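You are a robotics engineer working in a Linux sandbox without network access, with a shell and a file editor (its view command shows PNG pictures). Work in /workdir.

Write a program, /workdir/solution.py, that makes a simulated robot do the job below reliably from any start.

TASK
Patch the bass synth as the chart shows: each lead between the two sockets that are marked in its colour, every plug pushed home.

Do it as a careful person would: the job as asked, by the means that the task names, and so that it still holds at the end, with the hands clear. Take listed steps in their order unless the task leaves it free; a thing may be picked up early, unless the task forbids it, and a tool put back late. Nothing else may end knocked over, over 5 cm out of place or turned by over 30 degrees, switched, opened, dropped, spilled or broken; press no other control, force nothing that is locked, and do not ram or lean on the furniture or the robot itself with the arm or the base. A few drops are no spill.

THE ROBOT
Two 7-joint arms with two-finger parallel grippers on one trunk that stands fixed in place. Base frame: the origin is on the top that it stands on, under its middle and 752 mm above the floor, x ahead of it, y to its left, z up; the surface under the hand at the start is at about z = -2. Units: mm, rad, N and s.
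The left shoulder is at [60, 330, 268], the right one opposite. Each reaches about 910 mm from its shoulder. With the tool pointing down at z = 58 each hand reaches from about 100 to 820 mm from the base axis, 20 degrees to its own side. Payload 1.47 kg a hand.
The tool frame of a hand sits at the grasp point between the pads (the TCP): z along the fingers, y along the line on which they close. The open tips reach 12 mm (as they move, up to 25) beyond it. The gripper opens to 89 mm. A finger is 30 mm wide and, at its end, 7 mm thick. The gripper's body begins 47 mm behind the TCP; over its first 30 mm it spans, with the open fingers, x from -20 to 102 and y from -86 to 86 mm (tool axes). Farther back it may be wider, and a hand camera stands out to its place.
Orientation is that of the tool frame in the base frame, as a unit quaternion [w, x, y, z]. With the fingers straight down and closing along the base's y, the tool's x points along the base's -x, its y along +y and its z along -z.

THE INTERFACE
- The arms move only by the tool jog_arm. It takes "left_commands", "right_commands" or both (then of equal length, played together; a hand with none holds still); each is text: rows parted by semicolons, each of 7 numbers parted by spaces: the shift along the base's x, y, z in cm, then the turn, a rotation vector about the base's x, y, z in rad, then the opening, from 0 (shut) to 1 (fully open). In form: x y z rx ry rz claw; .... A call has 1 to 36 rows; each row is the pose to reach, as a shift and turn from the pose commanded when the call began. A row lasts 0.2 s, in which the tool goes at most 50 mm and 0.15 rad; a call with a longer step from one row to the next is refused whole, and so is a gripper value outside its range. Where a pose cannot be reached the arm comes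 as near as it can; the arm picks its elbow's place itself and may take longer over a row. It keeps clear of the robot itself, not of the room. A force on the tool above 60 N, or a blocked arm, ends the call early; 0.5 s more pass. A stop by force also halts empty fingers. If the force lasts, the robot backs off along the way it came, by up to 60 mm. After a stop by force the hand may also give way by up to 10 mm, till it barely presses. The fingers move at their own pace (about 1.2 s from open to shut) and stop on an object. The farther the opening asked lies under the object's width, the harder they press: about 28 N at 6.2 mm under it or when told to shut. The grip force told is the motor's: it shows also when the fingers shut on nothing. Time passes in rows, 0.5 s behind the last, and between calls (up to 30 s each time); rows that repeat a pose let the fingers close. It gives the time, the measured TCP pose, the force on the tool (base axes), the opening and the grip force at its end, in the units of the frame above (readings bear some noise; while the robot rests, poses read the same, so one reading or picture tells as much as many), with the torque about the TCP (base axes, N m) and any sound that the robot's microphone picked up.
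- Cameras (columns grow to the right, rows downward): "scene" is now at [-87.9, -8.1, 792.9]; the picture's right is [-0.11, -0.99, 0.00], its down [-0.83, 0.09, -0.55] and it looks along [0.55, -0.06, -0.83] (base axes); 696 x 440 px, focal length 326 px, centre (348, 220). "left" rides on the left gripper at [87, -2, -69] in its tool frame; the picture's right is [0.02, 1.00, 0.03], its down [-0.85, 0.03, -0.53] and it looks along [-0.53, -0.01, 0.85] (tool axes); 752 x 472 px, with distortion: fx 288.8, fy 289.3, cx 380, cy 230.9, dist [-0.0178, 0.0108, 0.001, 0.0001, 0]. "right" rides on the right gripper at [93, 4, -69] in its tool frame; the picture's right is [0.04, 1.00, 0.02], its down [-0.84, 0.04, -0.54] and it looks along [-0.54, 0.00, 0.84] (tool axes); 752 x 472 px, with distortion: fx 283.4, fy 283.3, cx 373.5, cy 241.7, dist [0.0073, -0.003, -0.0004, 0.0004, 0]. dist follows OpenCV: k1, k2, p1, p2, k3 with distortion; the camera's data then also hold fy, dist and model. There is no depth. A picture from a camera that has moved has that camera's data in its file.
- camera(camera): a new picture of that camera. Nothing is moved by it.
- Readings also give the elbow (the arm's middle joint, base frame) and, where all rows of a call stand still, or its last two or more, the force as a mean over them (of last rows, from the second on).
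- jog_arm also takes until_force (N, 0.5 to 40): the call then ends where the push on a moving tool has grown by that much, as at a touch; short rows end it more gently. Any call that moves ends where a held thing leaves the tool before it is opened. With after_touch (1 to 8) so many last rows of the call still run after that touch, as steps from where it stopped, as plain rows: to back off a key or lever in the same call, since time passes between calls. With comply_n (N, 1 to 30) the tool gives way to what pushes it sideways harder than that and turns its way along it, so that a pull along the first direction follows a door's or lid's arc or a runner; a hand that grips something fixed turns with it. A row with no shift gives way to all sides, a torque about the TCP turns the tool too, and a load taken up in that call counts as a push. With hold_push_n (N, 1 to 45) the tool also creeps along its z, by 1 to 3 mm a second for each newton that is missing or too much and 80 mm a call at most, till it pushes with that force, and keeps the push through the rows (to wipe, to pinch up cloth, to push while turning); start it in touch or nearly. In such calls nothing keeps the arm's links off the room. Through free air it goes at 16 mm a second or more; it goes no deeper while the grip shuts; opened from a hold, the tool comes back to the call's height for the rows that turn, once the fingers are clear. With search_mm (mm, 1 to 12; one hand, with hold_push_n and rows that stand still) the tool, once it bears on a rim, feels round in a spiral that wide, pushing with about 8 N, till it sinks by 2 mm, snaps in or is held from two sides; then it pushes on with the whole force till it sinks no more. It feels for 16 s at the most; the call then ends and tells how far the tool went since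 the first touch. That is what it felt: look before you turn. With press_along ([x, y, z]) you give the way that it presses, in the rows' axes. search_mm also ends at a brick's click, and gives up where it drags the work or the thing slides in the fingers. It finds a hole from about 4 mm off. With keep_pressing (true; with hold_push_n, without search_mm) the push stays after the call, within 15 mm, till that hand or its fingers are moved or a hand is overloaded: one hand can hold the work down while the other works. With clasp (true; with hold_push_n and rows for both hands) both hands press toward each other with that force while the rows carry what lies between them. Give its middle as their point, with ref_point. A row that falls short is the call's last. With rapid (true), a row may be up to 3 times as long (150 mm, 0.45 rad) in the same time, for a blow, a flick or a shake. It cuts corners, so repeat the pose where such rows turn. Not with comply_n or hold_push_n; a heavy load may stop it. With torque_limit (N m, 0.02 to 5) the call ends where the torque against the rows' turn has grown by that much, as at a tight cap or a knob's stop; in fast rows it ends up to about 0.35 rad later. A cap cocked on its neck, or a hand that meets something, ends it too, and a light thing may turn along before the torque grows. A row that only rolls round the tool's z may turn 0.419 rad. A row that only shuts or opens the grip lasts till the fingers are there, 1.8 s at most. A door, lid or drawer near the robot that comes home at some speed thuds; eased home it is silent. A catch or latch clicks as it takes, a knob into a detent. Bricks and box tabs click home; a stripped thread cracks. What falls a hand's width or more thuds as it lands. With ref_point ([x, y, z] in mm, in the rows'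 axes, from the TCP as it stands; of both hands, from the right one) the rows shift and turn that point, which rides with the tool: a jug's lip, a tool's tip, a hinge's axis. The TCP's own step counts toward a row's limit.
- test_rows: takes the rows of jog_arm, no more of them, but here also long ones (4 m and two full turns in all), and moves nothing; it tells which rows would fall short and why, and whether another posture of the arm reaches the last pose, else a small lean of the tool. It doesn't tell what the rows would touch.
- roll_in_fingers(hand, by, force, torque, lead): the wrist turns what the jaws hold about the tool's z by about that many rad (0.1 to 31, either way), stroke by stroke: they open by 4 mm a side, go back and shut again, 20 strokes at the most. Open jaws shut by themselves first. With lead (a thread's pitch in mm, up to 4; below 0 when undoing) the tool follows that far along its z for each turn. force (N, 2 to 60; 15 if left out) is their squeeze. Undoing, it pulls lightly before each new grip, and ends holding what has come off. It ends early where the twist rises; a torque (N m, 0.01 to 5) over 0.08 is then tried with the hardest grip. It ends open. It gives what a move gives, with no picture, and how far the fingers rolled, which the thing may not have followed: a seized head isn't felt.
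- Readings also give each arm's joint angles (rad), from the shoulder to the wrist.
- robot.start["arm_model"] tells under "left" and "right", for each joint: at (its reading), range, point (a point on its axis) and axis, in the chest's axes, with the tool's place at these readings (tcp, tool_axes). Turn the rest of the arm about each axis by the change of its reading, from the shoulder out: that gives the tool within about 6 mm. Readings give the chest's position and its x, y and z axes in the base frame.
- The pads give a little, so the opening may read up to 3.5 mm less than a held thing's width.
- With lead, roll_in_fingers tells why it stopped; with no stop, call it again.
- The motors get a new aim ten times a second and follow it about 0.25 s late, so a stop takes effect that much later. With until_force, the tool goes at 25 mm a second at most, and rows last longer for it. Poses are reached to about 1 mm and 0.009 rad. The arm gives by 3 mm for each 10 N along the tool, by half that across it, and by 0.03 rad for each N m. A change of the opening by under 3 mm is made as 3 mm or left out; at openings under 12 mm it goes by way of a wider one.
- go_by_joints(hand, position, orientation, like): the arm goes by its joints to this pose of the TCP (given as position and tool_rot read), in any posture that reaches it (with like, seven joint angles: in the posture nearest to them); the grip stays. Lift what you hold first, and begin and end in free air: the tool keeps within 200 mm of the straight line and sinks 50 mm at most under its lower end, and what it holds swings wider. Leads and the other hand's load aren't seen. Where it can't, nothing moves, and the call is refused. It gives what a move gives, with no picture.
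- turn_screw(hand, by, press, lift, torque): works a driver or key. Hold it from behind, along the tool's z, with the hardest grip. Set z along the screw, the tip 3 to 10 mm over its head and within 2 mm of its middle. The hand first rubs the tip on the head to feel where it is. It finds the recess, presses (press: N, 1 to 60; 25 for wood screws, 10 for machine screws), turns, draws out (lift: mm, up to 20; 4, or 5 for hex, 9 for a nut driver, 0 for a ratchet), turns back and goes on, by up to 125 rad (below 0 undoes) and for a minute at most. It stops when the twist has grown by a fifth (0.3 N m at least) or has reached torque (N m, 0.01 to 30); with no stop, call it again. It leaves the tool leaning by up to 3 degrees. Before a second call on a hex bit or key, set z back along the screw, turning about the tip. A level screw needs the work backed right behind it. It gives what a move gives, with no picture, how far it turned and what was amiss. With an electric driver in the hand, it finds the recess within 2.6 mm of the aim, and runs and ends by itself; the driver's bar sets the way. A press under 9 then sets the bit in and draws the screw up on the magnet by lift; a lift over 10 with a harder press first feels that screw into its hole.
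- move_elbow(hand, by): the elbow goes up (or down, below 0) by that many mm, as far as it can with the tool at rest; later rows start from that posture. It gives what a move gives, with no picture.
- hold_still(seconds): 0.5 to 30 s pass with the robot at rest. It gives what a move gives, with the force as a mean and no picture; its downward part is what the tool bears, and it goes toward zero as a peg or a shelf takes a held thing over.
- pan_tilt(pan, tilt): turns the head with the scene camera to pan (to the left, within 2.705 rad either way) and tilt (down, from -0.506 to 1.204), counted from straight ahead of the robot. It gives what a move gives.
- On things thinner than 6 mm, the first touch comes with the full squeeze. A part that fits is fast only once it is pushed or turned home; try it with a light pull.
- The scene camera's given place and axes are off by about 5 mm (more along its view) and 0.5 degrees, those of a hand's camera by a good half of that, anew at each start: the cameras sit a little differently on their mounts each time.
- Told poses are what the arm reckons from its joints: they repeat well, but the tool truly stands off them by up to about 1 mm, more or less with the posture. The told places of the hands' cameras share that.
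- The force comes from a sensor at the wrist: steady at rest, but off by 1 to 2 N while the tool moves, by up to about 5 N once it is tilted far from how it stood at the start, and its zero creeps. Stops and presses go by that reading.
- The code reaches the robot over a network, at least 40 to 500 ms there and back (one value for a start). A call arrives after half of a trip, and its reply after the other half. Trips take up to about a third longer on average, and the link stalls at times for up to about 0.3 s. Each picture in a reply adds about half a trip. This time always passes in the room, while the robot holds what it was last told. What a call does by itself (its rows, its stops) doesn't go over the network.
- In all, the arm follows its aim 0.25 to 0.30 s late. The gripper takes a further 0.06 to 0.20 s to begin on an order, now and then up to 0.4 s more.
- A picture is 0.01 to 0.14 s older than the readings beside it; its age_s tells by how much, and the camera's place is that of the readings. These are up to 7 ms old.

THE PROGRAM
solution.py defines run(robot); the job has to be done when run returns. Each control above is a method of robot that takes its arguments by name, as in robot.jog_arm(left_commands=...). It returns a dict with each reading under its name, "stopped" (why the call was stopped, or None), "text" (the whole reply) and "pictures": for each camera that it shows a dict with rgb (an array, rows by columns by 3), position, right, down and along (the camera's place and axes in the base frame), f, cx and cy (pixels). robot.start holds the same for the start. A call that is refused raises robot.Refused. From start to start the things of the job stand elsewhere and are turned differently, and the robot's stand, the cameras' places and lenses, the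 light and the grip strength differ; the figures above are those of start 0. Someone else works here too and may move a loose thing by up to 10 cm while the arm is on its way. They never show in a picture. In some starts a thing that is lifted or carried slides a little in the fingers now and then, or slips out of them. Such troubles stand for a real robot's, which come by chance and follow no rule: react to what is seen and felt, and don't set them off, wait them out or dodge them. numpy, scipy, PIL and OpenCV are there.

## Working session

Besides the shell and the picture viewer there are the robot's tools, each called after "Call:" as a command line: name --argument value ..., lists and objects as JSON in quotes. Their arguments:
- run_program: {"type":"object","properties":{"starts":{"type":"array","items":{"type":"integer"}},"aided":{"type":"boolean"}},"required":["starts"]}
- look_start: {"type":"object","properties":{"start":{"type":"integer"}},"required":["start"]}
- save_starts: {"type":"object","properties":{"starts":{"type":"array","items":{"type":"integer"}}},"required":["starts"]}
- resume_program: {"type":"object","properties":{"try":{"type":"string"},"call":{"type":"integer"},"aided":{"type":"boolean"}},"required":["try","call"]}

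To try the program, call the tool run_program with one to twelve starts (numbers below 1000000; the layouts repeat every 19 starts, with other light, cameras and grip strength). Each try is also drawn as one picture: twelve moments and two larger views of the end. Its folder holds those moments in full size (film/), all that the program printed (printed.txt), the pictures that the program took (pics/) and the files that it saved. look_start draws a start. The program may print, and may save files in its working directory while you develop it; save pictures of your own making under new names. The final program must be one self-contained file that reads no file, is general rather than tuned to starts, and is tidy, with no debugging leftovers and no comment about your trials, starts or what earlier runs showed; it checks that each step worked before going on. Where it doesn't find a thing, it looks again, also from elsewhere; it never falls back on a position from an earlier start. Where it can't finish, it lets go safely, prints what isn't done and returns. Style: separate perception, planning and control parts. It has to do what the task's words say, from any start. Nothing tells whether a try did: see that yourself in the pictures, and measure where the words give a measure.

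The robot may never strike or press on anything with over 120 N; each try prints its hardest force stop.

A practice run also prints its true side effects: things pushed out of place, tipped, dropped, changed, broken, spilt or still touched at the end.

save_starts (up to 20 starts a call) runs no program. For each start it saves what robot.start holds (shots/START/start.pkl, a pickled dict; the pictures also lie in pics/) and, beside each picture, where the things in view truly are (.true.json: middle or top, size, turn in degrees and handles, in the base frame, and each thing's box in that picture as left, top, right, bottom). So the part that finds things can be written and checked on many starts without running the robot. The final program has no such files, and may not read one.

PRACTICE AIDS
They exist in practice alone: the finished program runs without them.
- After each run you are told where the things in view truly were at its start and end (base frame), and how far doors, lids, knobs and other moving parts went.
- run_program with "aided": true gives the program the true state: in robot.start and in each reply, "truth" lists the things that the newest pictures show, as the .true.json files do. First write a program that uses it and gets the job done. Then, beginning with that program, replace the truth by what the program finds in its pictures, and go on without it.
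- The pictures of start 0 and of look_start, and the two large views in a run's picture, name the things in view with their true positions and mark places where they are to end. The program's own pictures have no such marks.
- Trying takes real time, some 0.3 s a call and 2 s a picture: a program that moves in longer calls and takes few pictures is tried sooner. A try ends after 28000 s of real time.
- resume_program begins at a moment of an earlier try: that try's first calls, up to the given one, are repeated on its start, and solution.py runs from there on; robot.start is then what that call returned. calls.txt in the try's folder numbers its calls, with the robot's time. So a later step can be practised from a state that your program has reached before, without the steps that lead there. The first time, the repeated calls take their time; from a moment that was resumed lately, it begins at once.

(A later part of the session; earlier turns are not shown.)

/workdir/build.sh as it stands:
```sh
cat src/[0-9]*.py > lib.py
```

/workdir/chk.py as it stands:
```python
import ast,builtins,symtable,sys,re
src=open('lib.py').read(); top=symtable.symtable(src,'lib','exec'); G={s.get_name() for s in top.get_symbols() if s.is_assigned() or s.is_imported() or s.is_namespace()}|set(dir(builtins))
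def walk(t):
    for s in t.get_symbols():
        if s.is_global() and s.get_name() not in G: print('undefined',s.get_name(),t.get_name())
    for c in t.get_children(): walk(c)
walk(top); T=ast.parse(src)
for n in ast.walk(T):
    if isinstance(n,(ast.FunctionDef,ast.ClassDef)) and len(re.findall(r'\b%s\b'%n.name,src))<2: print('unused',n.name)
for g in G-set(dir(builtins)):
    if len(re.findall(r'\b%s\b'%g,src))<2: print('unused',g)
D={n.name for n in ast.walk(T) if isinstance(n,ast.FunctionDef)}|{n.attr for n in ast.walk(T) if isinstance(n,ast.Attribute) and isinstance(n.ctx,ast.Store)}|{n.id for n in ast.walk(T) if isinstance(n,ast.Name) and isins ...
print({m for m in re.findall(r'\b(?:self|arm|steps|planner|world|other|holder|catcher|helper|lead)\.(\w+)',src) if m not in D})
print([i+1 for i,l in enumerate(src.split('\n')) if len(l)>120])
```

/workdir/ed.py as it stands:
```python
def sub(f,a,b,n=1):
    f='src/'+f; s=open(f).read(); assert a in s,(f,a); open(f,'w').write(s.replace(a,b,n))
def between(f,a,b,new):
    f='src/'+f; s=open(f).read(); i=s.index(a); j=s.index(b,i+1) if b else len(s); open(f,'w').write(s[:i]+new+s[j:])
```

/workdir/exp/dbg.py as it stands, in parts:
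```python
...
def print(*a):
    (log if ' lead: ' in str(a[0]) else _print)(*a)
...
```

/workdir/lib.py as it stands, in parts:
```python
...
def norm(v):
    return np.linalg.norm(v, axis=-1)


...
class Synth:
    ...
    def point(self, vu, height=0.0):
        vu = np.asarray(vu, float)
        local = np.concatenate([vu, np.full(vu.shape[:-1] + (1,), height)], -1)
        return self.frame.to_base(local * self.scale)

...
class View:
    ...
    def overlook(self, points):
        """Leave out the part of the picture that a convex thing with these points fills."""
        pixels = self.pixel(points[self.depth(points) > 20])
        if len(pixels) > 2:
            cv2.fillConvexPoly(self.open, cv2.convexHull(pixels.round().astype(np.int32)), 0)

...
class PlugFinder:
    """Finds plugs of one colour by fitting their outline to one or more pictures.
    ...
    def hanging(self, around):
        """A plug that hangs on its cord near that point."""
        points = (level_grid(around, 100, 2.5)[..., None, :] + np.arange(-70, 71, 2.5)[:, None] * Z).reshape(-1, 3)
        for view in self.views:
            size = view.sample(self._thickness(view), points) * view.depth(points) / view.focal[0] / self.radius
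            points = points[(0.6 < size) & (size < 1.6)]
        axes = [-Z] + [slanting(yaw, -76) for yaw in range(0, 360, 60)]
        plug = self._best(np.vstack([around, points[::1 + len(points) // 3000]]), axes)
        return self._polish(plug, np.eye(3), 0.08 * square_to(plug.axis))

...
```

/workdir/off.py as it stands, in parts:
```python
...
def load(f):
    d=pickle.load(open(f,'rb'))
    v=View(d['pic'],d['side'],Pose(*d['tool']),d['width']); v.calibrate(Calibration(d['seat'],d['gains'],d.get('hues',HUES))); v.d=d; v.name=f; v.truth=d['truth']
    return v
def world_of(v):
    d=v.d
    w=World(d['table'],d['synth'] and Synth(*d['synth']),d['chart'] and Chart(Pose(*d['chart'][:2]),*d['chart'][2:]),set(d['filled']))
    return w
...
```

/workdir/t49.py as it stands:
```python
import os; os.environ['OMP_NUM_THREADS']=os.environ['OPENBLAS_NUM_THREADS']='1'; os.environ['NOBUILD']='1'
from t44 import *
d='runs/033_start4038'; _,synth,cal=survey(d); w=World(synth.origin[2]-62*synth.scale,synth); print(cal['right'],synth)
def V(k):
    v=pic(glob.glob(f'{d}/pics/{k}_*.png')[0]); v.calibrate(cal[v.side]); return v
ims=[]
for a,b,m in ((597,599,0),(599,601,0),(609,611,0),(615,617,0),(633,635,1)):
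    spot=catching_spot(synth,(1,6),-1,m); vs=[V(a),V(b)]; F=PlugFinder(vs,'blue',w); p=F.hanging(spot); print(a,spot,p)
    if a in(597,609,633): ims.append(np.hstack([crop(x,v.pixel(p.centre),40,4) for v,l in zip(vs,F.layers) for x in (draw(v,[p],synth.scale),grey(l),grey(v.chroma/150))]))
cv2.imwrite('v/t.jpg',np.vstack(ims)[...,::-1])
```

View /workdir/v/t.jpg

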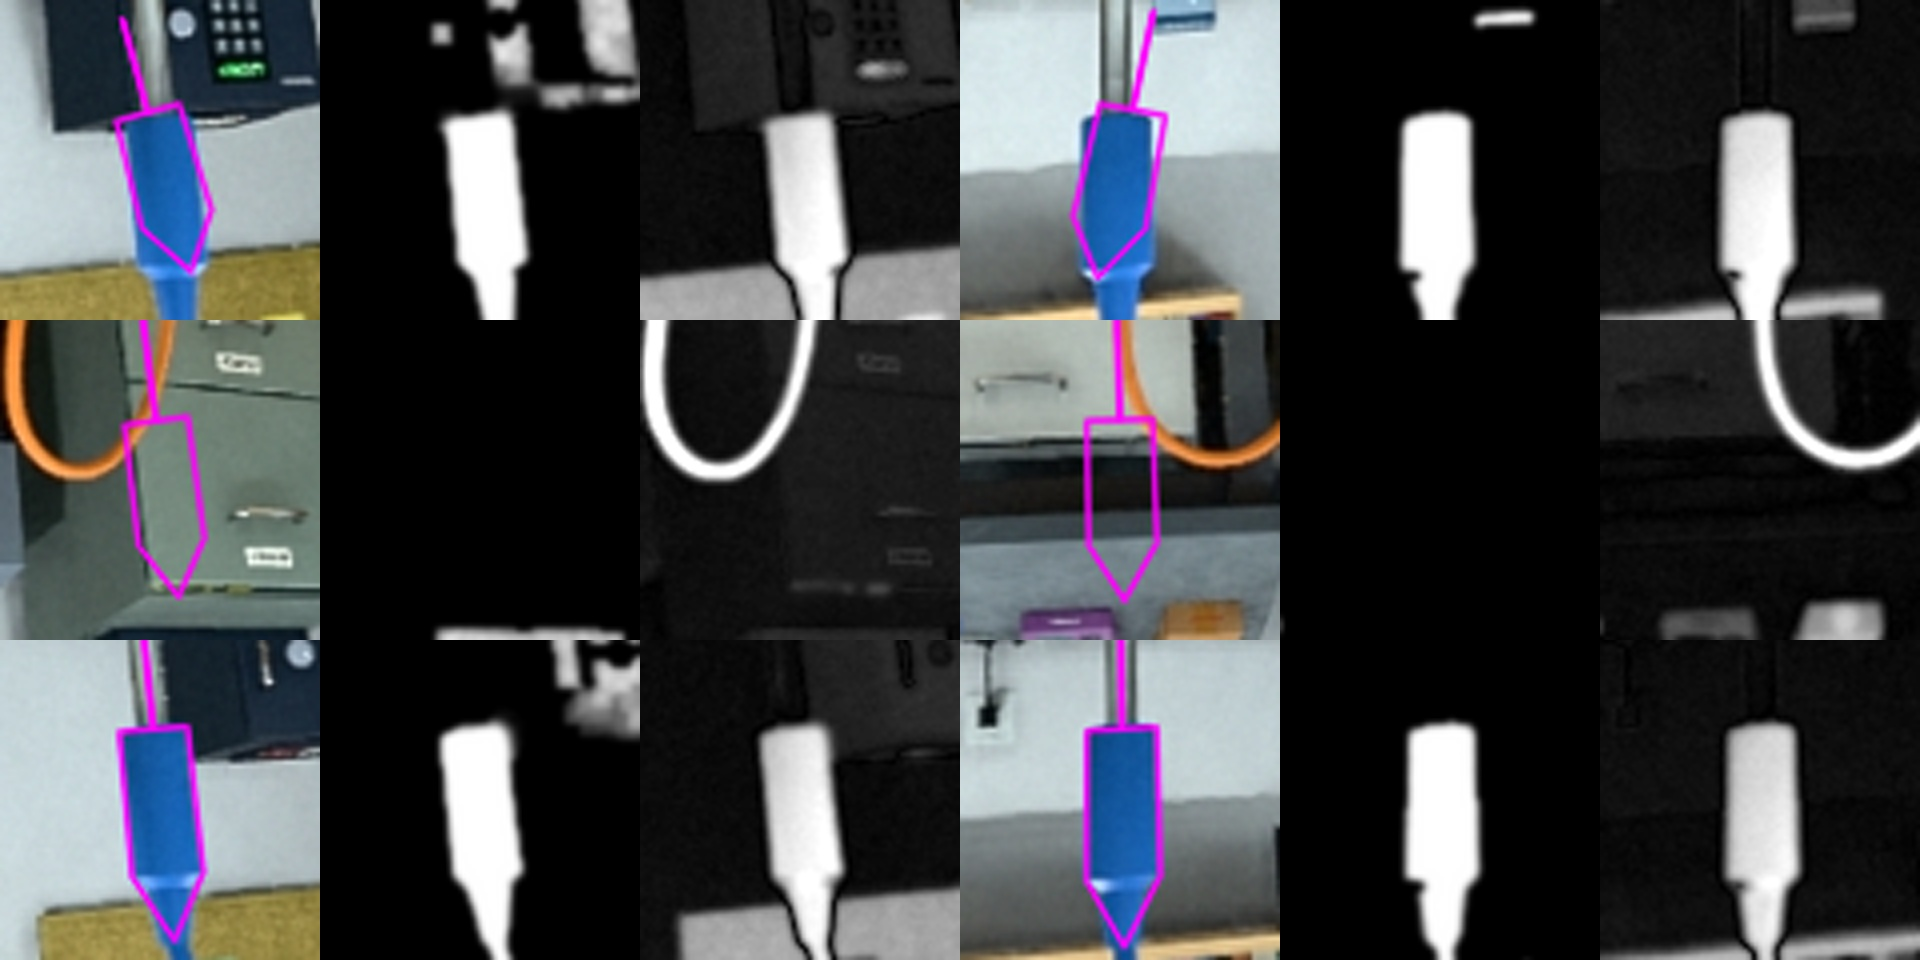

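```bash
cd /workdir && sed -n '530p;544p;570p;579p;589p' runs/033_start4038/calls.txt; ls runs/033_start4038/film; python3 - <<'EOF'
import cv2,glob,numpy as np,os,json
ims=[]
for k in (577,637,640,642,643,646):
    f=glob.glob(f'runs/033_start4038/pics/{k}_*.png')[0]; j=json.load(open(f[:-3]+'json')); print(k,j['position'],j['along'],j['down'])
    im=cv2.resize(cv2.imread(f),None,fx=.8,fy=.8); cv2.putText(im,os.path.basename(f),(5,20),0,.7,(0,0,255),2); ims.append(im)
for k in (217,483): 
    f=glob.glob(f'runs/033_start4038/pics/{k}_*.png')[0]; j=json.load(open(f[:-3]+'json')); print(k,j['position'],j['along'],j['down'])
cv2.imwrite('v/t.jpg',np.vstack([np.hstack(ims[j:j+3]) for j in range(0,6,3)]))
EOF
cat > t50.py <<'EOF'
import re,glob,numpy as np
np.set_printoptions(suppress=True,precision=1,linewidth=200); D=[]
for f in sorted(glob.glob('runs/02[345]*/log.txt')+glob.glob('runs/03[01]*/log.txt')):
    for a,b,q in re.findall(r'> hanging \[(.*?)\] = Plug\(\[(.*?)\] \[.*?\] q(.*?)\)',open(f).read()):
        d=np.array(b.split(),float)-np.array(a.split(),float)
        if float(q)>.7:
            D.append(d)
            if abs(d).max()>45: print(f,d,q)
print(len(D),np.percentile(D,[0,1,10,50,90,99,100],axis=0).T)
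EOF
python3 t50.py
```

```text
530 1053.4 s camera
544 1119.7 s camera
570 1142.1 s camera
579 1157.7 s camera
589 1167.6 s camera
00_0s.png
01_36s.png
02_88s.png
03_147s.png
04_220s.png
05_373s.png
06_526s.png
07_819s.png
08_965s.png
09_1139s.png
10_1408s.png
11_1634s.png
577 [294.8, 346.6, 365.4] [-0.3614, -0.0272, -0.932] [-0.9323, 0.0254, 0.3608]
637 [267.1, -143.9, 389.5] [0.8578, 0.3693, -0.3575] [0.3627, 0.0577, 0.9302]
640 [361.2, -37.5, 395.8] [0.9274, 0.1386, -0.3475] [0.3574, -0.0536, 0.9325]
642 [361.2, -37.5, 395.8] [0.9274, 0.1386, -0.3475] [0.3574, -0.0537, 0.9325]
643 [476.4, 11.2, 816.9] [-0.0306, -0.8541, -0.5191] [0.0276, 0.5185, -0.8547]
646 [351.0, 93.9, 260.1] [0.907, 0.2317, -0.3517] [0.3615, -0.0002, 0.9324]
217 [517.7, -81.0, 827.3] [0.3147, -0.61, -0.7273] [-0.337, 0.6445, -0.6864]
483 [509.5, -23.7, 827.3] [0.2163, -0.4327, -0.8752] [-0.4201, 0.7679, -0.4835]
runs/023_start2030/log.txt [ -2.4  45.1 -14.2] 0.89
runs/023_start2030/log.txt [ -2.6  45.2 -14.3] 0.89
runs/025_start1/log.txt [-11.8  10.1  73.7] 0.95
runs/025_start1/log.txt [-11.7  10.1  73.6] 0.94
runs/030_start3011/log.txt [ 4.9  1.  66.2] 0.94
runs/030_start3011/log.txt [ 4.4  1.2 66.3] 0.93
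runs/030_start3020/log.txt [32.1  6.7 49.7] 0.94
runs/030_start3020/log.txt [32.3  6.7 49.6] 0.94
runs/031_start3011/log.txt [55.9 29.1 36. ] 0.93
runs/031_start3011/log.txt [56.5 29.2 35.9] 0.93
runs/031_start3011/log.txt [-0.1  8.7 65.6] 0.94
runs/031_start3011/log.txt [-0.1  8.9 65.5] 0.94
runs/031_start3012/log.txt [ -3.9 -48.3  52.7] 0.98
runs/031_start3012/log.txt [ -3.7 -48.4  52.7] 0.98
475 [[-33.1 -22.8 -11.5   0.7  14.2  41.   56.5]
 [-48.4 -29.6  -7.8   1.5  26.1  42.   45.2]
 [-23.  -20.9 -15.   10.1  26.1  65.5  73.7]]
```

View /workdir/v/t.jpg

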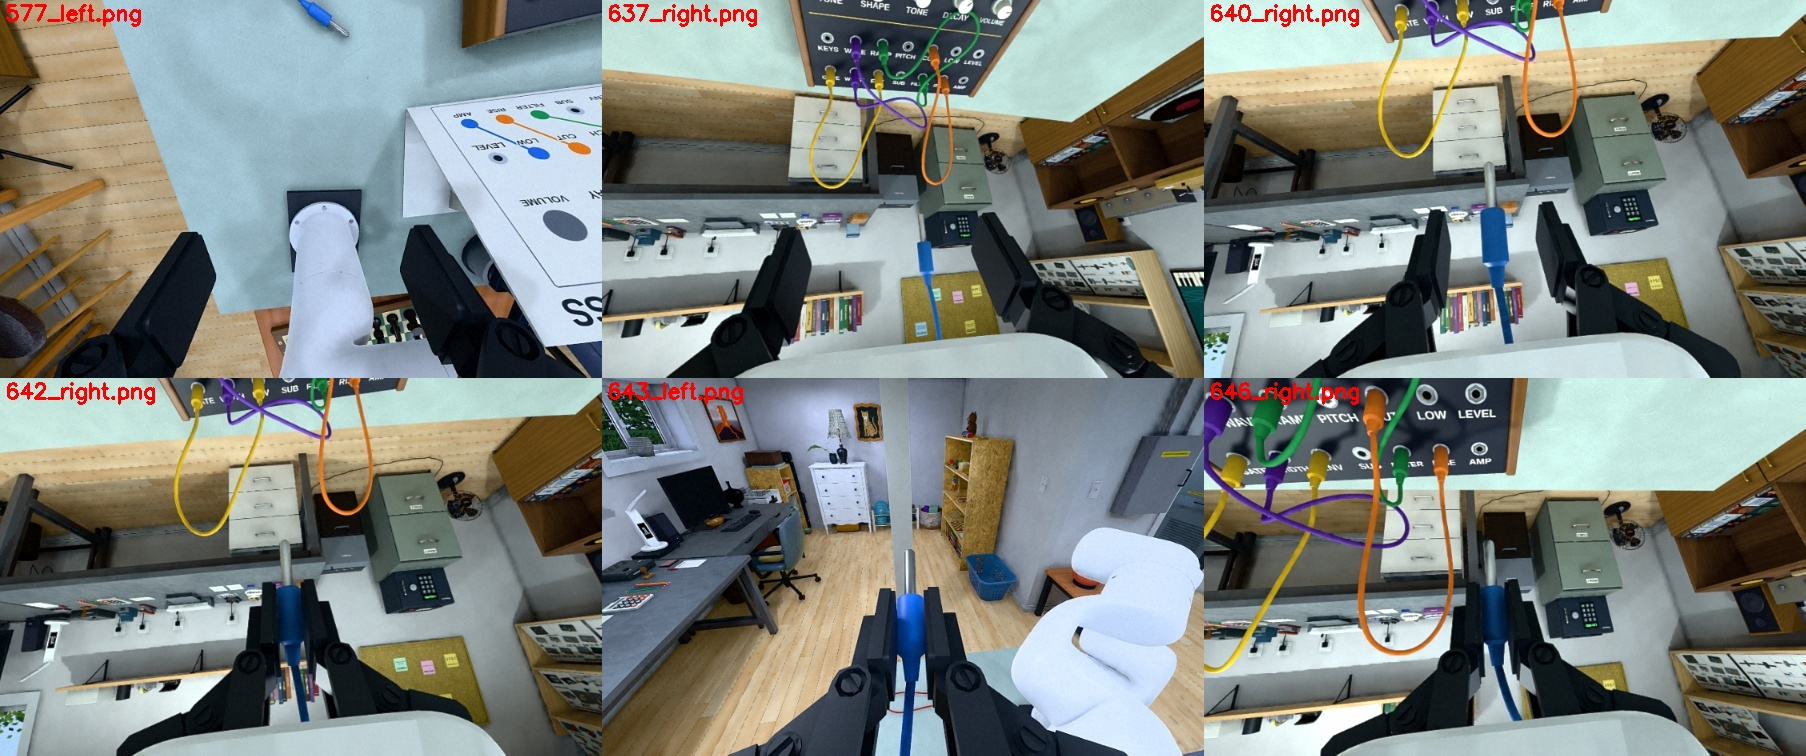

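```bash
cd /workdir && python3 - <<'EOF'
import cv2,glob,numpy as np
a=cv2.imread('runs/033_start4038/film/09_1139s.png'); print(a.shape)
b=[cv2.imread(glob.glob(f'runs/033_start4038/pics/{k}_*.png')[0]) for k in (450,575)]
b=np.vstack(b); a=cv2.resize(a,None,fx=b.shape[0]/a.shape[0],fy=b.shape[0]/a.shape[0],interpolation=cv2.INTER_CUBIC)
cv2.imwrite('v/t.jpg',np.hstack([a,b]))
EOF
```

```text
(400, 640, 3)
```

View /workdir/v/t.jpg

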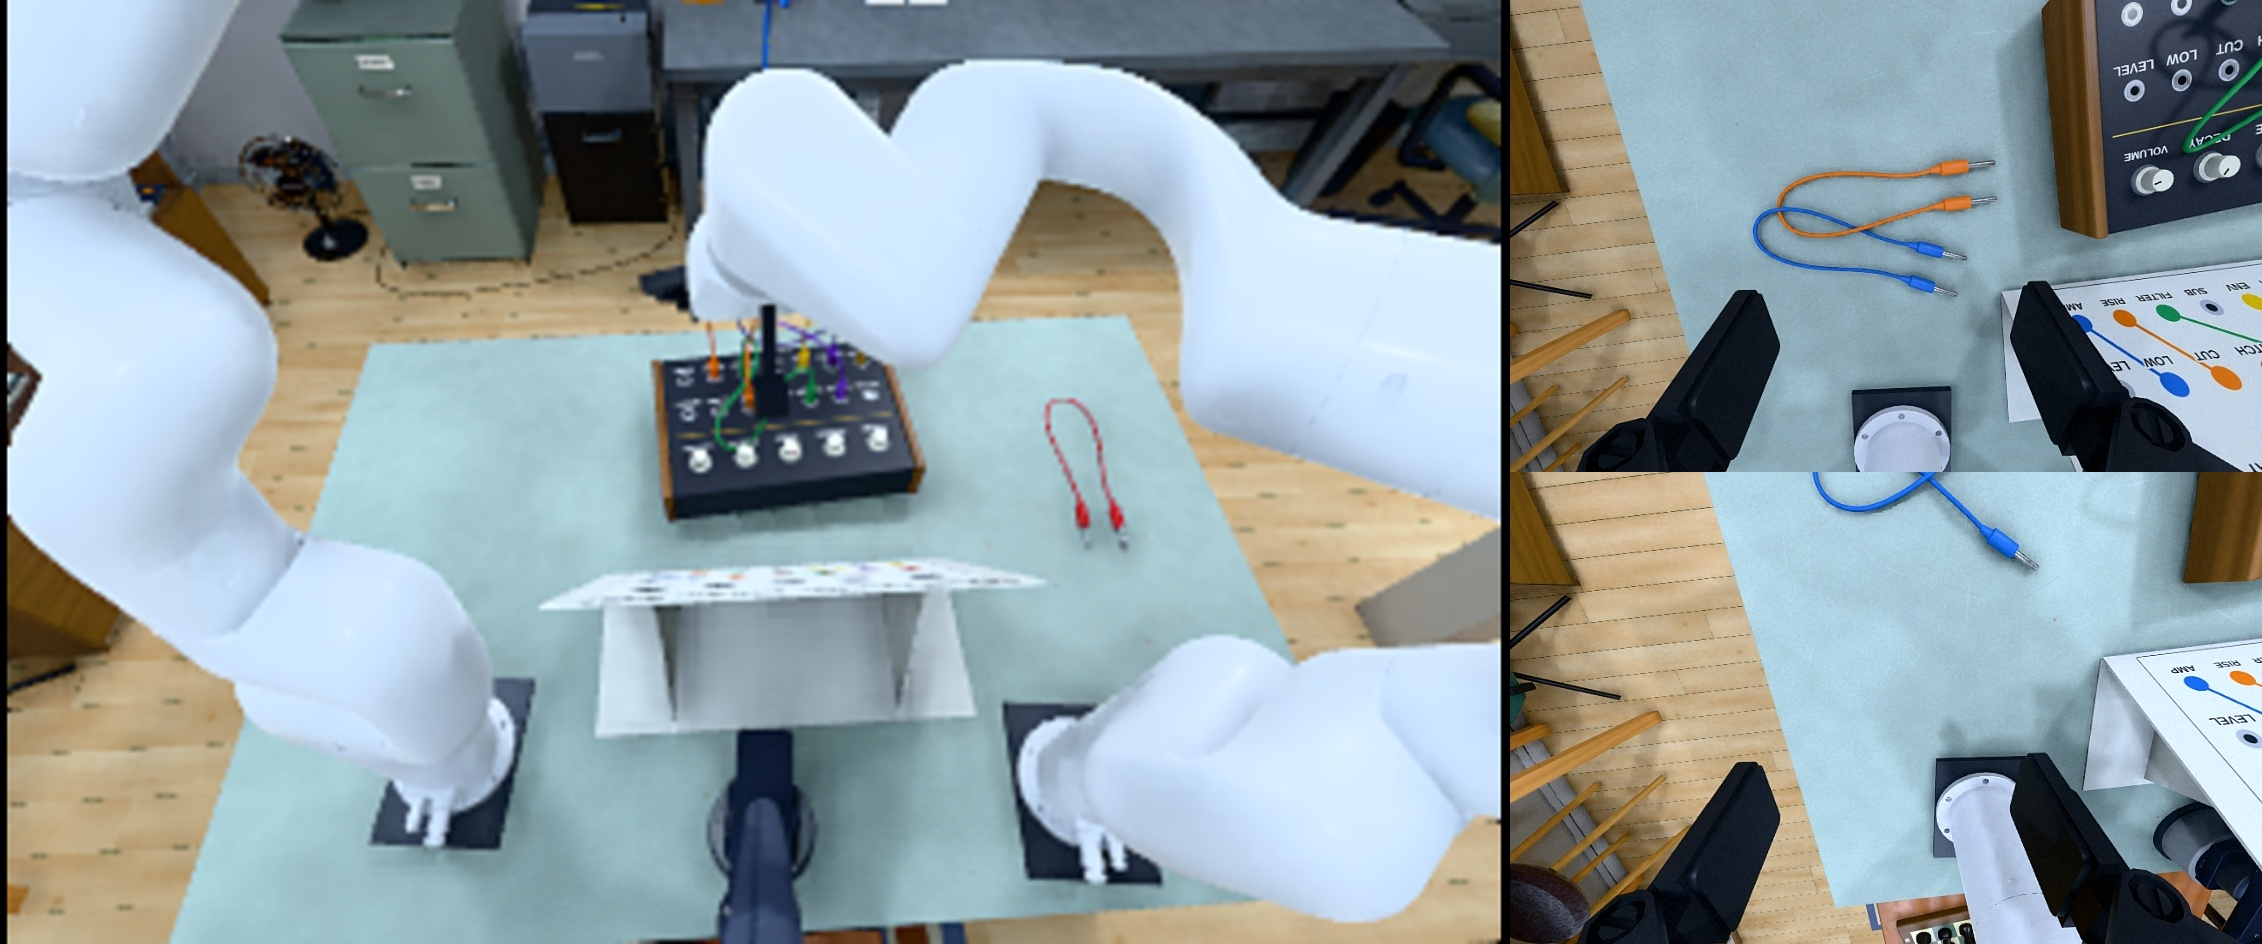

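```bash
cd /workdir && cat > e.py <<'EOF'
from ed import *
sub('13_plugs.py','"""A plug that hangs on its cord near that point."""','"""A plug that hangs on its cord near that point, or higher if the cord is not straight."""')
sub('13_plugs.py','np.arange(-70, 71, 2.5)','np.arange(-60, 121, 2.5)')
EOF
python3 e.py && sh build.sh && python3 chk.py; awk 'length>120' lib.py; python3 t49.py | cut -c1-200
cat > t51.py <<'EOF'
"""Replay every recorded pair of watch pictures through hanging() and compare with the logged result."""
import os; os.environ['OMP_NUM_THREADS']=os.environ['OPENBLAS_NUM_THREADS']='1'; os.environ['NOBUILD']='1'
from off import *
import re
n=0; T=0
for d in sorted(glob.glob('runs/02[345]_*')+glob.glob('runs/03[01]_*'))[int(sys.argv[1])::2]:
    if not os.path.exists(d+'/log.txt'): continue
    pics=[]; last=None
    for l in open(d+'/log.txt'):
        if l.startswith('====='): col=l.split()[1]
        if l.startswith('   pic'): pics.append(l.split()[1])
        m=re.search(r'> hanging \[(.*?)\] = Plug\(\[(.*?)\] \[.*?\] q(.*?)\)',l)
        if m:
            a,b,q=np.array(m[1].split(),float),np.array(m[2].split(),float),float(m[3]); vs=[load(f'{d}/{p}.pkl') for p in pics[-2:]]; w=world_of(vs[0])
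            for v in vs: v.overlook(w.chart.drawing)
            t=time.time(); p=PlugFinder(vs,col,w).hanging(a); T+=time.time()-t; n+=1
            if (q>.7)!=(p.quality>.7) or q>.7 and norm(p.centre-b)>1.5: print(d[5:],pics[-1],col,b-a,q,p.centre-a,'%.2f'%p.quality,p.axis)
print(n,T/n)
EOF
python3 t51.py 0 > v/a.txt & python3 t51.py 1; wait; cat v/a.txt
```

```text
set()
[]
Calibration(seat=array([-2. , -0.9, -4.1, -0.1, -0.1,  0.1]), gains=array([1.1, 1. , 1. ], dtype=float32), hues={'red': 2, 'orange': 22.616493225097656, 'yellow': 44.73356628417969, 'green': 138.96090
597 [483.7  20.  301.2] Plug(centre=array([497.6,  18.9, 382.8]), axis=array([-0.,  0., -1.]), quality=np.float64(0.9591965502814241))
599 [483.7  20.  301.2] Plug(centre=array([497.5,  18.9, 382.9]), axis=array([-0.,  0., -1.]), quality=np.float64(0.9602454715877546))
609 [483.7  20.  301.2] Plug(centre=array([497. ,  18.6, 382.9]), axis=array([-0.,  0., -1.]), quality=np.float64(0.9571599341872938))
615 [483.7  20.  301.2] Plug(centre=array([497.5,  18.9, 382.7]), axis=array([-0.,  0., -1.]), quality=np.float64(0.9579605056827228))
633 [483.7 -25.  301.2] Plug(centre=array([494.1, -26.3, 377.2]), axis=array([-0.,  0., -1.]), quality=np.float64(0.9577663455690655))
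023_start2029 v0073_watch yellow [ 3.3 -5.5 -9.6] 0.66 [ 3.4 -5.3 -9.7] 0.70 [-0.2 -0.  -1. ]
023_start2029 v0077_watch yellow [ 19.2  -1.2 -13.6] 0.67 [ 19.5  -1.1 -13.6] 0.73 [-0.1 -0.  -1. ]
023_start2029 v0095_watch yellow [ 5.3 -6.6 -7. ] 0.67 [ 5.6 -6.5 -7.2] 0.71 [ 0.1  0.  -1. ]
023_start2029 v0097_watch yellow [ 31.7  -1.8 -16.7] 0.69 [ 31.4  -1.6 -16.3] 0.75 [-0.1 -0.  -1. ]
023_start2029 v0107_watch yellow [ 21.4  -0.4 -11.3] 0.67 [ 21.6  -0.5 -11.3] 0.72 [-0. -0. -1.]
023_start2029 v0150_watch yellow [ -1.6   2.9 -15.5] 0.63 [ -1.6   3.1 -15.9] 0.71 [-0.2 -0.1 -1. ]
023_start2029 v0158_watch yellow [ 18.4   6.4 -15.7] 0.65 [ 18.2   6.4 -15.5] 0.71 [-0.1 -0.  -1. ]
023_start2029 v0186_watch yellow [  7.4   6.7 -18.3] 0.67 [  7.3   7.  -17.6] 0.73 [-0.1 -0.  -1. ]
023_start2029 v0831_watch red [  9.3  16.3 -16.5] 0.7 [  9.4  16.5 -16.7] 0.71 [-0.2 -0.  -1. ]
023_start2029 v0833_watch red [ 16.8  14.9 -15.6] 0.7 [ 16.8  14.9 -15.4] 0.71 [-0.3 -0.  -0.9]
025_start4 v0892_watch red [ 2.  38.5 30.5] 0.92 [ 4.8 38.3 29.7] 0.77 [ 0.1  0.6 -0.8]
300 0.1763810602823893
023_start2028 v0299_watch green [ -8.7  -2.1 -10.1] 0.7 [ -8.8  -2.  -10. ] 0.70 [-0.1  0.  -1. ]
025_start12 v0298_watch purple [ 47.1 -28.4  14. ] 0.7 [ 46.6 -28.4  14.7] 0.70 [ 0.1 -0.1 -1. ]
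285 0.17394618235136333
```

```bash
cd /workdir && sh build.sh; cp lib.py solution.py; python3 chk.py; python3 -m py_compile solution.py; cp lib.py lib_034.py; NOBUILD=1 python3 sim.py 2 10 | cut -c1-120
```

```text
set()
[]
2 OK 352c 1185s cpu14 110MB y:setdown(v-123 u232 end u232)=-1@set_down r:setdown(v-86 u370 end u370)=-1@set_down
10 OK 329c 1130s cpu15 110MB
```

Call:
run_program --starts '[4035,4036,4037,4039,4040,4041,4042,4043,4046,4057]'

```text
start 4035: the program ran to its end; ended at 1838 s after 772 calls; force stops 0; side effects: none; picture: runs/034_start4035/film.png
truly, at the start (base frame, mm): red patch lead middle [447.0, -613.0, 3.0]; red jack plug middle [324.0, -569.0, 7.0], turned -121.0 degrees; red jack plug middle [345.0, -533.0, 7.0], turned -122.0 degrees; yellow patch lead middle [459.0, -415.0, 3.0]; yellow jack plug middle [337.0, -371.0, 7.0], turned -123.0 degrees; yellow jack plug middle [357.0, -335.0, 7.0], turned -123.0 degrees; green patch lead middle [525.0, -461.0, 5.0]; green jack plug middle [407.0, -472.0, 7.0], turned -100.0 degrees; green jack plug middle [389.0, -455.0, 7.0], turned -87.0 degrees; blue patch lead middle [395.0, 244.0, 3.0]; blue jack plug middle [410.0, 115.0, 7.0], turned -5.0 degrees; blue jack plug middle [369.0, 118.0, 7.0], turned -7.0 degrees; orange patch lead middle [463.0, 239.0, 3.0]; orange jack plug middle [478.0, 109.0, 7.0], turned -5.0 degrees; orange jack plug middle [437.0, 112.0, 7.0], turned -6.0 degrees; purple patch lead middle [561.0, 257.0, 3.0]
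truly, at the end (base frame, mm): red patch lead middle [471.0, -171.0, 105.0]; red jack plug middle [519.0, -129.0, 69.0], turned -50.0 degrees; red jack plug middle [509.0, -252.0, 69.0], turned -2.0 degrees; yellow patch lead middle [631.0, -210.0, 168.0]; yellow jack plug middle [569.0, -257.0, 69.0], turned 29.0 degrees; yellow jack plug middle [575.0, -174.0, 69.0], turned -35.0 degrees; green patch lead middle [555.0, -181.0, 164.0]; green jack plug middle [581.0, -92.0, 69.0], turned -84.0 degrees; green jack plug middle [515.0, -170.0, 69.0], turned 4.0 degrees; blue patch lead middle [567.0, -21.0, 195.0]; blue jack plug middle [524.0, -46.0, 69.0], turned -49.0 degrees; blue jack plug middle [587.0, -10.0, 69.0], turned -91.0 degrees; orange patch lead middle [568.0, -65.0, 195.0]; orange jack plug middle [521.0, -88.0, 69.0], turned -49.0 degrees; orange jack plug middle [584.0, -51.0, 69.0], turned -84.0 degrees; purple patch lead middle [561.0, -157.0, 120.0]
green lead: the fingers did not close on the plug alone
All leads are patched.

start 4036: the program ran to its end; ended at 1548 s after 696 calls; force stops 0; side effects: none; picture: runs/034_start4036/film.png
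truly, at the start (base frame, mm): red patch lead middle [549.0, -287.0, 3.0]; red jack plug middle [420.0, -290.0, 6.0], turned -101.0 degrees; red jack plug middle [428.0, -249.0, 6.0], turned -102.0 degrees; yellow patch lead middle [575.0, -89.0, 3.0]; yellow jack plug middle [447.0, -98.0, 6.0], turned -98.0 degrees; yellow jack plug middle [453.0, -58.0, 6.0], turned -99.0 degrees; green patch lead middle [543.0, -166.0, 3.0]; green jack plug middle [416.0, -186.0, 6.0], turned -93.0 degrees; green jack plug middle [419.0, -145.0, 6.0], turned -95.0 degrees; blue patch lead middle [368.0, 547.0, 2.0]; blue jack plug middle [373.0, 419.0, 6.0], turned -9.0 degrees; blue jack plug middle [332.0, 425.0, 6.0], turned -11.0 degrees; orange patch lead middle [417.0, 537.0, 5.0]; orange jack plug middle [452.0, 414.0, 6.0], turned 4.0 degrees; orange jack plug middle [412.0, 411.0, 6.0], turned 4.0 degrees; purple patch lead middle [622.0, 493.0, 3.0]
truly, at the end (base frame, mm): red patch lead middle [500.0, 81.0, 170.0]; red jack plug middle [446.0, 37.0, 64.0], turned 36.0 degrees; red jack plug middle [462.0, 152.0, 64.0], turned -54.0 degrees; yellow patch lead middle [510.0, 61.0, 188.0]; yellow jack plug middle [512.0, 106.0, 64.0], turned -98.0 degrees; yellow jack plug middle [501.0, 30.0, 64.0], turned 59.0 degrees; green patch lead middle [542.0, 127.0, 160.0]; green jack plug middle [457.0, 114.0, 64.0], turned 28.0 degrees; green jack plug middle [523.0, 182.0, 64.0], turned -66.0 degrees; blue patch lead middle [469.0, 284.0, 161.0]; blue jack plug middle [534.0, 258.0, 65.0], turned -88.0 degrees; blue jack plug middle [473.0, 228.0, 64.0], turned 45.0 degrees; orange patch lead middle [467.0, 215.0, 105.0]; orange jack plug middle [528.0, 220.0,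 64.0], turned -83.0 degrees; orange jack plug middle [468.0, 190.0, 64.0], turned -16.0 degrees; purple patch lead middle [504.0, 127.0, 112.0]
All leads are patched.

start 4037: the program ran to its end; ended at 1598 s after 715 calls; force stops 0; side effects: none; picture: runs/034_start4037/film.png
truly, at the start (base frame, mm): red patch lead middle [425.0, -356.0, 0.0]; red jack plug middle [313.0, -419.0, 3.0], turned -69.0 degrees; red jack plug middle [298.0, -382.0, 3.0], turned -69.0 degrees; yellow patch lead middle [506.0, -272.0, 1.0]; yellow jack plug middle [381.0, -236.0, 3.0], turned -121.0 degrees; yellow jack plug middle [403.0, -199.0, 3.0], turned -123.0 degrees; green patch lead middle [520.0, -319.0, 1.0]; green jack plug middle [392.0, -328.0, 3.0], turned -98.0 degrees; green jack plug middle [396.0, -290.0, 3.0], turned -96.0 degrees; blue patch lead middle [350.0, 341.0, 0.0]; blue jack plug middle [401.0, 223.0, 3.0], turned 12.0 degrees; blue jack plug middle [359.0, 214.0, 3.0], turned 9.0 degrees; orange patch lead middle [471.0, 388.0, 0.0]; orange jack plug middle [484.0, 260.0, 3.0], turned -6.0 degrees; orange jack plug middle [442.0, 264.0, 3.0], turned -9.0 degrees; purple patch lead middle [553.0, 380.0, 0.0]
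truly, at the end (base frame, mm): red patch lead middle [541.0, -87.0, 172.0]; red jack plug middle [522.0, -12.0, 63.0], turned -21.0 degrees; red jack plug middle [503.0, -129.0, 63.0], turned 30.0 degrees; yellow patch lead middle [569.0, -127.0, 181.0]; yellow jack plug middle [572.0, -60.0, 63.0], turned -57.0 degrees; yellow jack plug middle [560.0, -138.0, 63.0], turned 43.0 degrees; green patch lead middle [588.0, -44.0, 170.0]; green jack plug middle [515.0, -51.0, 63.0], turned 26.0 degrees; green jack plug middle [584.0, 18.0, 63.0], turned -62.0 degrees; blue patch lead middle [584.0, 80.0, 186.0]; blue jack plug middle [534.0, 66.0, 63.0], turned -54.0 degrees; blue jack plug middle [597.0, 96.0, 63.0], turned -89.0 degrees; orange patch lead middle [579.0, 41.0, 186.0]; orange jack plug middle [528.0, 27.0, 63.0], turned -53.0 degrees; orange jack plug middle [590.0, 57.0, 63.0], turned -90.0 degrees; purple patch lead middle [565.0, -41.0, 115.0]
All leads are patched.

start 4039: the program ran to its end; ended at 1436 s after 695 calls; force stops 0; side effects: none; picture: runs/034_start4039/film.png
truly, at the start (base frame, mm): red patch lead middle [543.0, -577.0, -5.0]; red jack plug middle [416.0, -574.0, -1.0], turned -103.0 degrees; red jack plug middle [425.0, -533.0, -1.0], turned -105.0 degrees; yellow patch lead middle [514.0, -379.0, -5.0]; yellow jack plug middle [387.0, -393.0, -1.0], turned -96.0 degrees; yellow jack plug middle [391.0, -352.0, -1.0], turned -97.0 degrees; green patch lead middle [487.0, -447.0, -4.0]; green jack plug middle [361.0, -467.0, -1.0], turned -93.0 degrees; green jack plug middle [363.0, -425.0, -1.0], turned -94.0 degrees; blue patch lead middle [362.0, 190.0, -5.0]; blue jack plug middle [384.0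, 64.0, -1.0], turned -2.0 degrees; blue jack plug middle [342.0, 66.0, -1.0], turned -4.0 degrees; orange patch lead middle [445.0, 240.0, -4.0]; orange jack plug middle [459.0, 114.0, -1.0], turned -4.0 degrees; orange jack plug middle [416.0, 116.0, -1.0], turned -7.0 degrees; purple patch lead middle [509.0, 214.0, -4.0]
truly, at the end (base frame, mm): red patch lead middle [462.0, -248.0, 159.0]; red jack plug middle [447.0, -162.0, 55.0], turned -54.0 degrees; red jack plug middle [427.0, -273.0, 56.0], turned 11.0 degrees; yellow patch lead middle [508.0, -298.0, 137.0]; yellow jack plug middle [494.0, -208.0, 55.0], turned -57.0 degrees; yellow jack plug middle [481.0, -283.0, 55.0], turned 10.0 degrees; green patch lead middle [477.0, -217.0, 149.0]; green jack plug middle [507.0, -134.0, 55.0], turned -86.0 degrees; green jack plug middle [440.0, -199.0, 55.0], turned 10.0 degrees; blue patch lead middle [505.0, -67.0, 178.0]; blue jack plug middle [460.0, -88.0, 55.0], turned -51.0 degrees; blue jack plug middle [520.0, -60.0, 55.0], turned -99.0 degrees; orange patch lead middle [505.0, -61.0, 89.0]; orange jack plug middle [513.0, -97.0, 55.0], turned -97.0 degrees; orange jack plug middle [453.0, -125.0, 55.0], turned -63.0 degrees; purple patch lead middle [430.0, -282.0, 91.0]
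All leads are patched.

start 4040: the program ran to its end; ended at 1726 s after 744 calls; force stops 0; side effects: none; picture: runs/034_start4040/film.png
truly, at the start (base frame, mm): red patch lead middle [442.0, -427.0, -5.0]; red jack plug middle [317.0, -386.0, -1.0], turned -119.0 degrees; red jack plug middle [336.0, -350.0, -1.0], turned -120.0 degrees; yellow patch lead middle [545.0, -225.0, -5.0]; yellow jack plug middle [414.0, -236.0, -1.0], turned -96.0 degrees; yellow jack plug middle [418.0, -196.0, -1.0], turned -97.0 degrees; green patch lead middle [505.0, -289.0, -4.0]; green jack plug middle [375.0, -308.0, -1.0], turned -93.0 degrees; green jack plug middle [377.0, -267.0, -1.0], turned -94.0 degrees; blue patch lead middle [359.0, 388.0, -5.0]; blue jack plug middle [395.0, 261.0, -1.0], turned 5.0 degrees; blue jack plug middle [354.0, 258.0, -1.0], turned 4.0 degrees; orange patch lead middle [457.0, 412.0, -5.0]; orange jack plug middle [475.0, 281.0, -1.0], turned -3.0 degrees; orange jack plug middle [434.0, 283.0, -1.0], turned -4.0 degrees; purple patch lead middle [634.0, 411.0, -5.0]
truly, at the end (base frame, mm): red patch lead middle [563.0, -70.0, 178.0]; red jack plug middle [518.0, -120.0, 63.0], turned 31.0 degrees; red jack plug middle [532.0, 8.0, 63.0], turned -52.0 degrees; yellow patch lead middle [579.0, -86.0, 191.0]; yellow jack plug middle [589.0, -41.0, 63.0], turned -62.0 degrees; yellow jack plug middle [579.0, -127.0, 63.0], turned 46.0 degrees; green patch lead middle [613.0, -24.0, 161.0]; green jack plug middle [527.0, -35.0, 63.0], turned 33.0 degrees; green jack plug middle [598.0, 44.0, 63.0], turned -82.0 degrees; blue patch lead middle [591.0, 113.0, 190.0]; blue jack plug middle [541.0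, 93.0, 63.0], turned -52.0 degrees; blue jack plug middle [608.0, 129.0, 63.0], turned -84.0 degrees; orange patch lead middle [587.0, 70.0, 190.0]; orange jack plug middle [536.0, 51.0, 63.0], turned -52.0 degrees; orange jack plug middle [603.0, 86.0, 63.0], turned -84.0 degrees; purple patch lead middle [574.0, -25.0, 122.0]
All leads are patched.

start 4041: the program ran to its end; ended at 1527 s after 800 calls; force stops 0; side effects: none; picture: runs/034_start4041/film.png
truly, at the start (base frame, mm): red patch lead middle [534.0, -420.0, 3.0]; red jack plug middle [424.0, -484.0, 6.0], turned -72.0 degrees; red jack plug middle [411.0, -445.0, 6.0], turned -73.0 degrees; yellow patch lead middle [624.0, -308.0, 4.0]; yellow jack plug middle [495.0, -326.0, 6.0], turned -98.0 degrees; yellow jack plug middle [508.0, -247.0, 6.0], turned -115.0 degrees; green patch lead middle [530.0, -316.0, 4.0]; green jack plug middle [404.0, -333.0, 6.0], turned -92.0 degrees; green jack plug middle [406.0, -293.0, 6.0], turned -92.0 degrees; blue patch lead middle [347.0, 316.0, 3.0]; blue jack plug middle [387.0, 195.0, 6.0], turned 6.0 degrees; blue jack plug middle [346.0, 191.0, 6.0], turned 5.0 degrees; orange patch lead middle [415.0, 324.0, 3.0]; orange jack plug middle [455.0, 203.0, 6.0], turned 6.0 degrees; orange jack plug middle [414.0, 198.0, 6.0], turned 5.0 degrees; purple patch lead middle [490.0, 336.0, 4.0]
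truly, at the end (base frame, mm): red patch lead middle [563.0, -78.0, 171.0]; red jack plug middle [514.0, -11.0, 62.0], turned -31.0 degrees; red jack plug middle [553.0, -116.0, 62.0], turned 29.0 degrees; yellow patch lead middle [624.0, -34.0, 173.0]; yellow jack plug middle [604.0, -96.0, 62.0], turned 45.0 degrees; yellow jack plug middle [577.0, -27.0, 62.0], turned -25.0 degrees; green patch lead middle [575.0, -16.0, 175.0]; green jack plug middle [527.0, -46.0, 62.0], turned 29.0 degrees; green jack plug middle [551.0, 43.0, 62.0], turned -24.0 degrees; blue patch lead middle [517.0, 95.0, 186.0]; blue jack plug middle [488.0, 58.0, 62.0], turned -47.0 degrees; blue jack plug middle [525.0, 112.0, 62.0], turned -75.0 degrees; orange patch lead middle [537.0, 60.0, 184.0]; orange jack plug middle [501.0, 23.0, 62.0], turned -22.0 degrees; orange jack plug middle [538.0, 77.0, 62.0], turned -66.0 degrees; purple patch lead middle [582.0, -39.0, 177.0]
All leads are patched.

start 4042: the program ran to its end; ended at 1418 s after 684 calls; force stops 0; side effects: none; picture: runs/034_start4042/film.png
truly, at the start (base frame, mm): red patch lead middle [455.0, -397.0, 2.0]; red jack plug middle [329.0, -369.0, 6.0], turned -114.0 degrees; red jack plug middle [346.0, -331.0, 6.0], turned -116.0 degrees; yellow patch lead middle [577.0, -183.0, 4.0]; yellow jack plug middle [451.0, -208.0, 6.0], turned -91.0 degrees; yellow jack plug middle [452.0, -167.0, 6.0], turned -92.0 degrees; green patch lead middle [487.0, -165.0, 2.0]; green jack plug middle [363.0, -198.0, 6.0], turned -87.0 degrees; green jack plug middle [361.0, -156.0, 6.0], turned -88.0 degrees; blue patch lead middle [368.0, 459.0, 2.0]; blue jack plug middle [380.0, 331.0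, 6.0], turned -7.0 degrees; blue jack plug middle [338.0, 336.0, 6.0], turned -8.0 degrees; orange patch lead middle [437.0, 436.0, 3.0]; orange jack plug middle [461.0, 310.0, 6.0], turned -1.0 degrees; orange jack plug middle [420.0, 311.0, 6.0], turned -2.0 degrees; purple patch lead middle [570.0, 447.0, 2.0]
truly, at the end (base frame, mm): red patch lead middle [513.0, 23.0, 186.0]; red jack plug middle [496.0, -39.0, 63.0], turned 38.0 degrees; red jack plug middle [506.0, 75.0, 63.0], turned -50.0 degrees; yellow patch lead middle [593.0, -4.0, 178.0]; yellow jack plug middle [551.0, -44.0, 63.0], turned 18.0 degrees; yellow jack plug middle [558.0, 32.0, 63.0], turned -48.0 degrees; green patch lead middle [508.0, 81.0, 125.0]; green jack plug middle [565.0, 107.0, 63.0], turned -85.0 degrees; green jack plug middle [503.0, 37.0, 63.0], turned 34.0 degrees; blue patch lead middle [564.0, 165.0, 185.0]; blue jack plug middle [514.0, 151.0, 63.0], turned -50.0 degrees; blue jack plug middle [572.0, 183.0, 63.0], turned -84.0 degrees; orange patch lead middle [559.0, 131.0, 185.0]; orange jack plug middle [510.0, 113.0, 63.0], turned -34.0 degrees; orange jack plug middle [569.0, 145.0, 63.0], turned -88.0 degrees; purple patch lead middle [551.0, 53.0, 136.0]
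All leads are patched.

start 4043: the program ran to its end; ended at 1532 s after 780 calls; force stops 0; side effects: none; picture: runs/034_start4043/film.png
truly, at the start (base frame, mm): red patch lead middle [539.0, -371.0, -2.0]; red jack plug middle [434.0, -445.0, 0.0], turned -68.0 degrees; red jack plug middle [419.0, -407.0, 0.0], turned -68.0 degrees; yellow patch lead middle [512.0, -244.0, -4.0]; yellow jack plug middle [386.0, -259.0, 0.0], turned -95.0 degrees; yellow jack plug middle [389.0, -218.0, 0.0], turned -96.0 degrees; green patch lead middle [553.0, -308.0, -2.0]; green jack plug middle [434.0, -354.0, 0.0], turned -81.0 degrees; green jack plug middle [428.0, -314.0, 0.0], turned -81.0 degrees; blue patch lead middle [301.0, 295.0, -4.0]; blue jack plug middle [361.0, 182.0, 0.0], turned 16.0 degrees; blue jack plug middle [321.0, 171.0, 0.0], turned 14.0 degrees; orange patch lead middle [398.0, 362.0, -4.0]; orange jack plug middle [435.0, 240.0, 0.0], turned 5.0 degrees; orange jack plug middle [394.0, 237.0, 0.0], turned 4.0 degrees; purple patch lead middle [549.0, 352.0, -4.0]
truly, at the end (base frame, mm): red patch lead middle [556.0, -76.0, 166.0]; red jack plug middle [530.0, -1.0, 56.0], turned -39.0 degrees; red jack plug middle [537.0, -113.0, 56.0], turned 19.0 degrees; yellow patch lead middle [617.0, -93.0, 170.0]; yellow jack plug middle [587.0, -35.0, 56.0], turned -50.0 degrees; yellow jack plug middle [592.0, -110.0, 57.0], turned 60.0 degrees; green patch lead middle [563.0, -38.0, 161.0]; green jack plug middle [582.0, 40.0, 56.0], turned -73.0 degrees; green jack plug middle [532.0, -39.0, 56.0], turned 19.0 degrees; blue patch lead middle [561.0, 106.0, 179.0]; blue jack plug middle [525.0, 74.0, 56.0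], turned -42.0 degrees; blue jack plug middle [577.0, 115.0, 56.0], turned -82.0 degrees; orange patch lead middle [573.0, 61.0, 178.0]; orange jack plug middle [527.0, 36.0, 56.0], turned -39.0 degrees; orange jack plug middle [579.0, 77.0, 56.0], turned -82.0 degrees; purple patch lead middle [583.0, -65.0, 176.0]
All leads are patched.

start 4046: the program ran to its end; ended at 1749 s after 737 calls; force stops 0; side effects: none; picture: runs/034_start4046/film.png
truly, at the start (base frame, mm): red patch lead middle [491.0, -263.0, 0.0]; red jack plug middle [386.0, -340.0, 2.0], turned -64.0 degrees; red jack plug middle [368.0, -305.0, 2.0], turned -64.0 degrees; yellow patch lead middle [522.0, -152.0, -2.0]; yellow jack plug middle [395.0, -182.0, 2.0], turned -88.0 degrees; yellow jack plug middle [393.0, -139.0, 2.0], turned -91.0 degrees; green patch lead middle [514.0, -221.0, 0.0]; green jack plug middle [387.0, -251.0, 2.0], turned -90.0 degrees; green jack plug middle [386.0, -207.0, 2.0], turned -93.0 degrees; blue patch lead middle [310.0, 501.0, -2.0]; blue jack plug middle [362.0, 381.0, 2.0], turned 12.0 degrees; blue jack plug middle [320.0, 372.0, 2.0], turned 9.0 degrees; orange patch lead middle [414.0, 472.0, -2.0]; orange jack plug middle [444.0, 345.0, 2.0], turned 2.0 degrees; orange jack plug middle [402.0, 343.0, 2.0], turned -1.0 degrees; purple patch lead middle [572.0, 475.0, -2.0]
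truly, at the end (base frame, mm): red patch lead middle [464.0, 44.0, 100.0]; red jack plug middle [489.0, 84.0, 64.0], turned -21.0 degrees; red jack plug middle [505.0, -39.0, 64.0], turned 12.0 degrees; yellow patch lead middle [586.0, -9.0, 182.0]; yellow jack plug middle [554.0, 50.0, 64.0], turned -49.0 degrees; yellow jack plug middle [565.0, -32.0, 64.0], turned 43.0 degrees; green patch lead middle [553.0, 70.0, 180.0]; green jack plug middle [495.0, 43.0, 64.0], turned 32.0 degrees; green jack plug middle [543.0, 133.0, 64.0], turned -80.0 degrees; blue patch lead middle [531.0, 193.0, 187.0]; blue jack plug middle [478.0, 166.0, 64.0], turned -38.0 degrees; blue jack plug middle [532.0, 215.0, 64.0], turned -85.0 degrees; orange patch lead middle [535.0, 152.0, 188.0]; orange jack plug middle [484.0, 125.0, 64.0], turned -38.0 degrees; orange jack plug middle [538.0, 174.0, 64.0], turned -87.0 degrees; purple patch lead middle [552.0, 44.0, 177.0]
All leads are patched.

start 4057: the program ran to its end; ended at 1570 s after 778 calls; force stops 0; side effects: none; picture: runs/034_start4057/film.png
truly, at the start (base frame, mm): red patch lead middle [503.0, -422.0, -5.0]; red jack plug middle [375.0, -448.0, -1.0], turned -90.0 degrees; red jack plug middle [375.0, -405.0, -1.0], turned -93.0 degrees; yellow patch lead middle [555.0, -246.0, -5.0]; yellow jack plug middle [426.0, -268.0, -1.0], turned -92.0 degrees; yellow jack plug middle [427.0, -225.0, -1.0], turned -94.0 degrees; green patch lead middle [541.0, -304.0, -3.0]; green jack plug middle [416.0, -343.0, -1.0], turned -84.0 degrees; green jack plug middle [412.0, -303.0, -1.0], turned -84.0 degrees; blue patch lead middle [340.0, 411.0, -4.0]; blue jack plug middle [331.0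, 282.0, -1.0], turned -14.0 degrees; blue jack plug middle [289.0, 292.0, -1.0], turned -17.0 degrees; orange patch lead middle [388.0, 380.0, -3.0]; orange jack plug middle [426.0, 255.0, -1.0], turned 6.0 degrees; orange jack plug middle [385.0, 251.0, -1.0], turned 6.0 degrees; purple patch lead middle [517.0, 382.0, -5.0]
truly, at the end (base frame, mm): red patch lead middle [473.0, -56.0, 98.0]; red jack plug middle [508.0, -4.0, 61.0], turned -37.0 degrees; red jack plug middle [531.0, -126.0, 61.0], turned 7.0 degrees; yellow patch lead middle [605.0, -92.0, 181.0]; yellow jack plug middle [575.0, -33.0, 61.0], turned -50.0 degrees; yellow jack plug middle [590.0, -115.0, 61.0], turned 52.0 degrees; green patch lead middle [496.0, 23.0, 81.0]; green jack plug middle [560.0, 48.0, 61.0], turned -66.0 degrees; green jack plug middle [516.0, -45.0, 61.0], turned -4.0 degrees; blue patch lead middle [574.0, 112.0, 142.0]; blue jack plug middle [544.0, 129.0, 61.0], turned 140.0 degrees; blue jack plug middle [493.0, 77.0, 61.0], turned 142.0 degrees; orange patch lead middle [556.0, 59.0, 183.0]; orange jack plug middle [501.0, 37.0, 61.0], turned -12.0 degrees; orange jack plug middle [552.0, 88.0, 61.0], turned -75.0 degrees; purple patch lead middle [567.0, -68.0, 186.0]
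All leads are patched.
```

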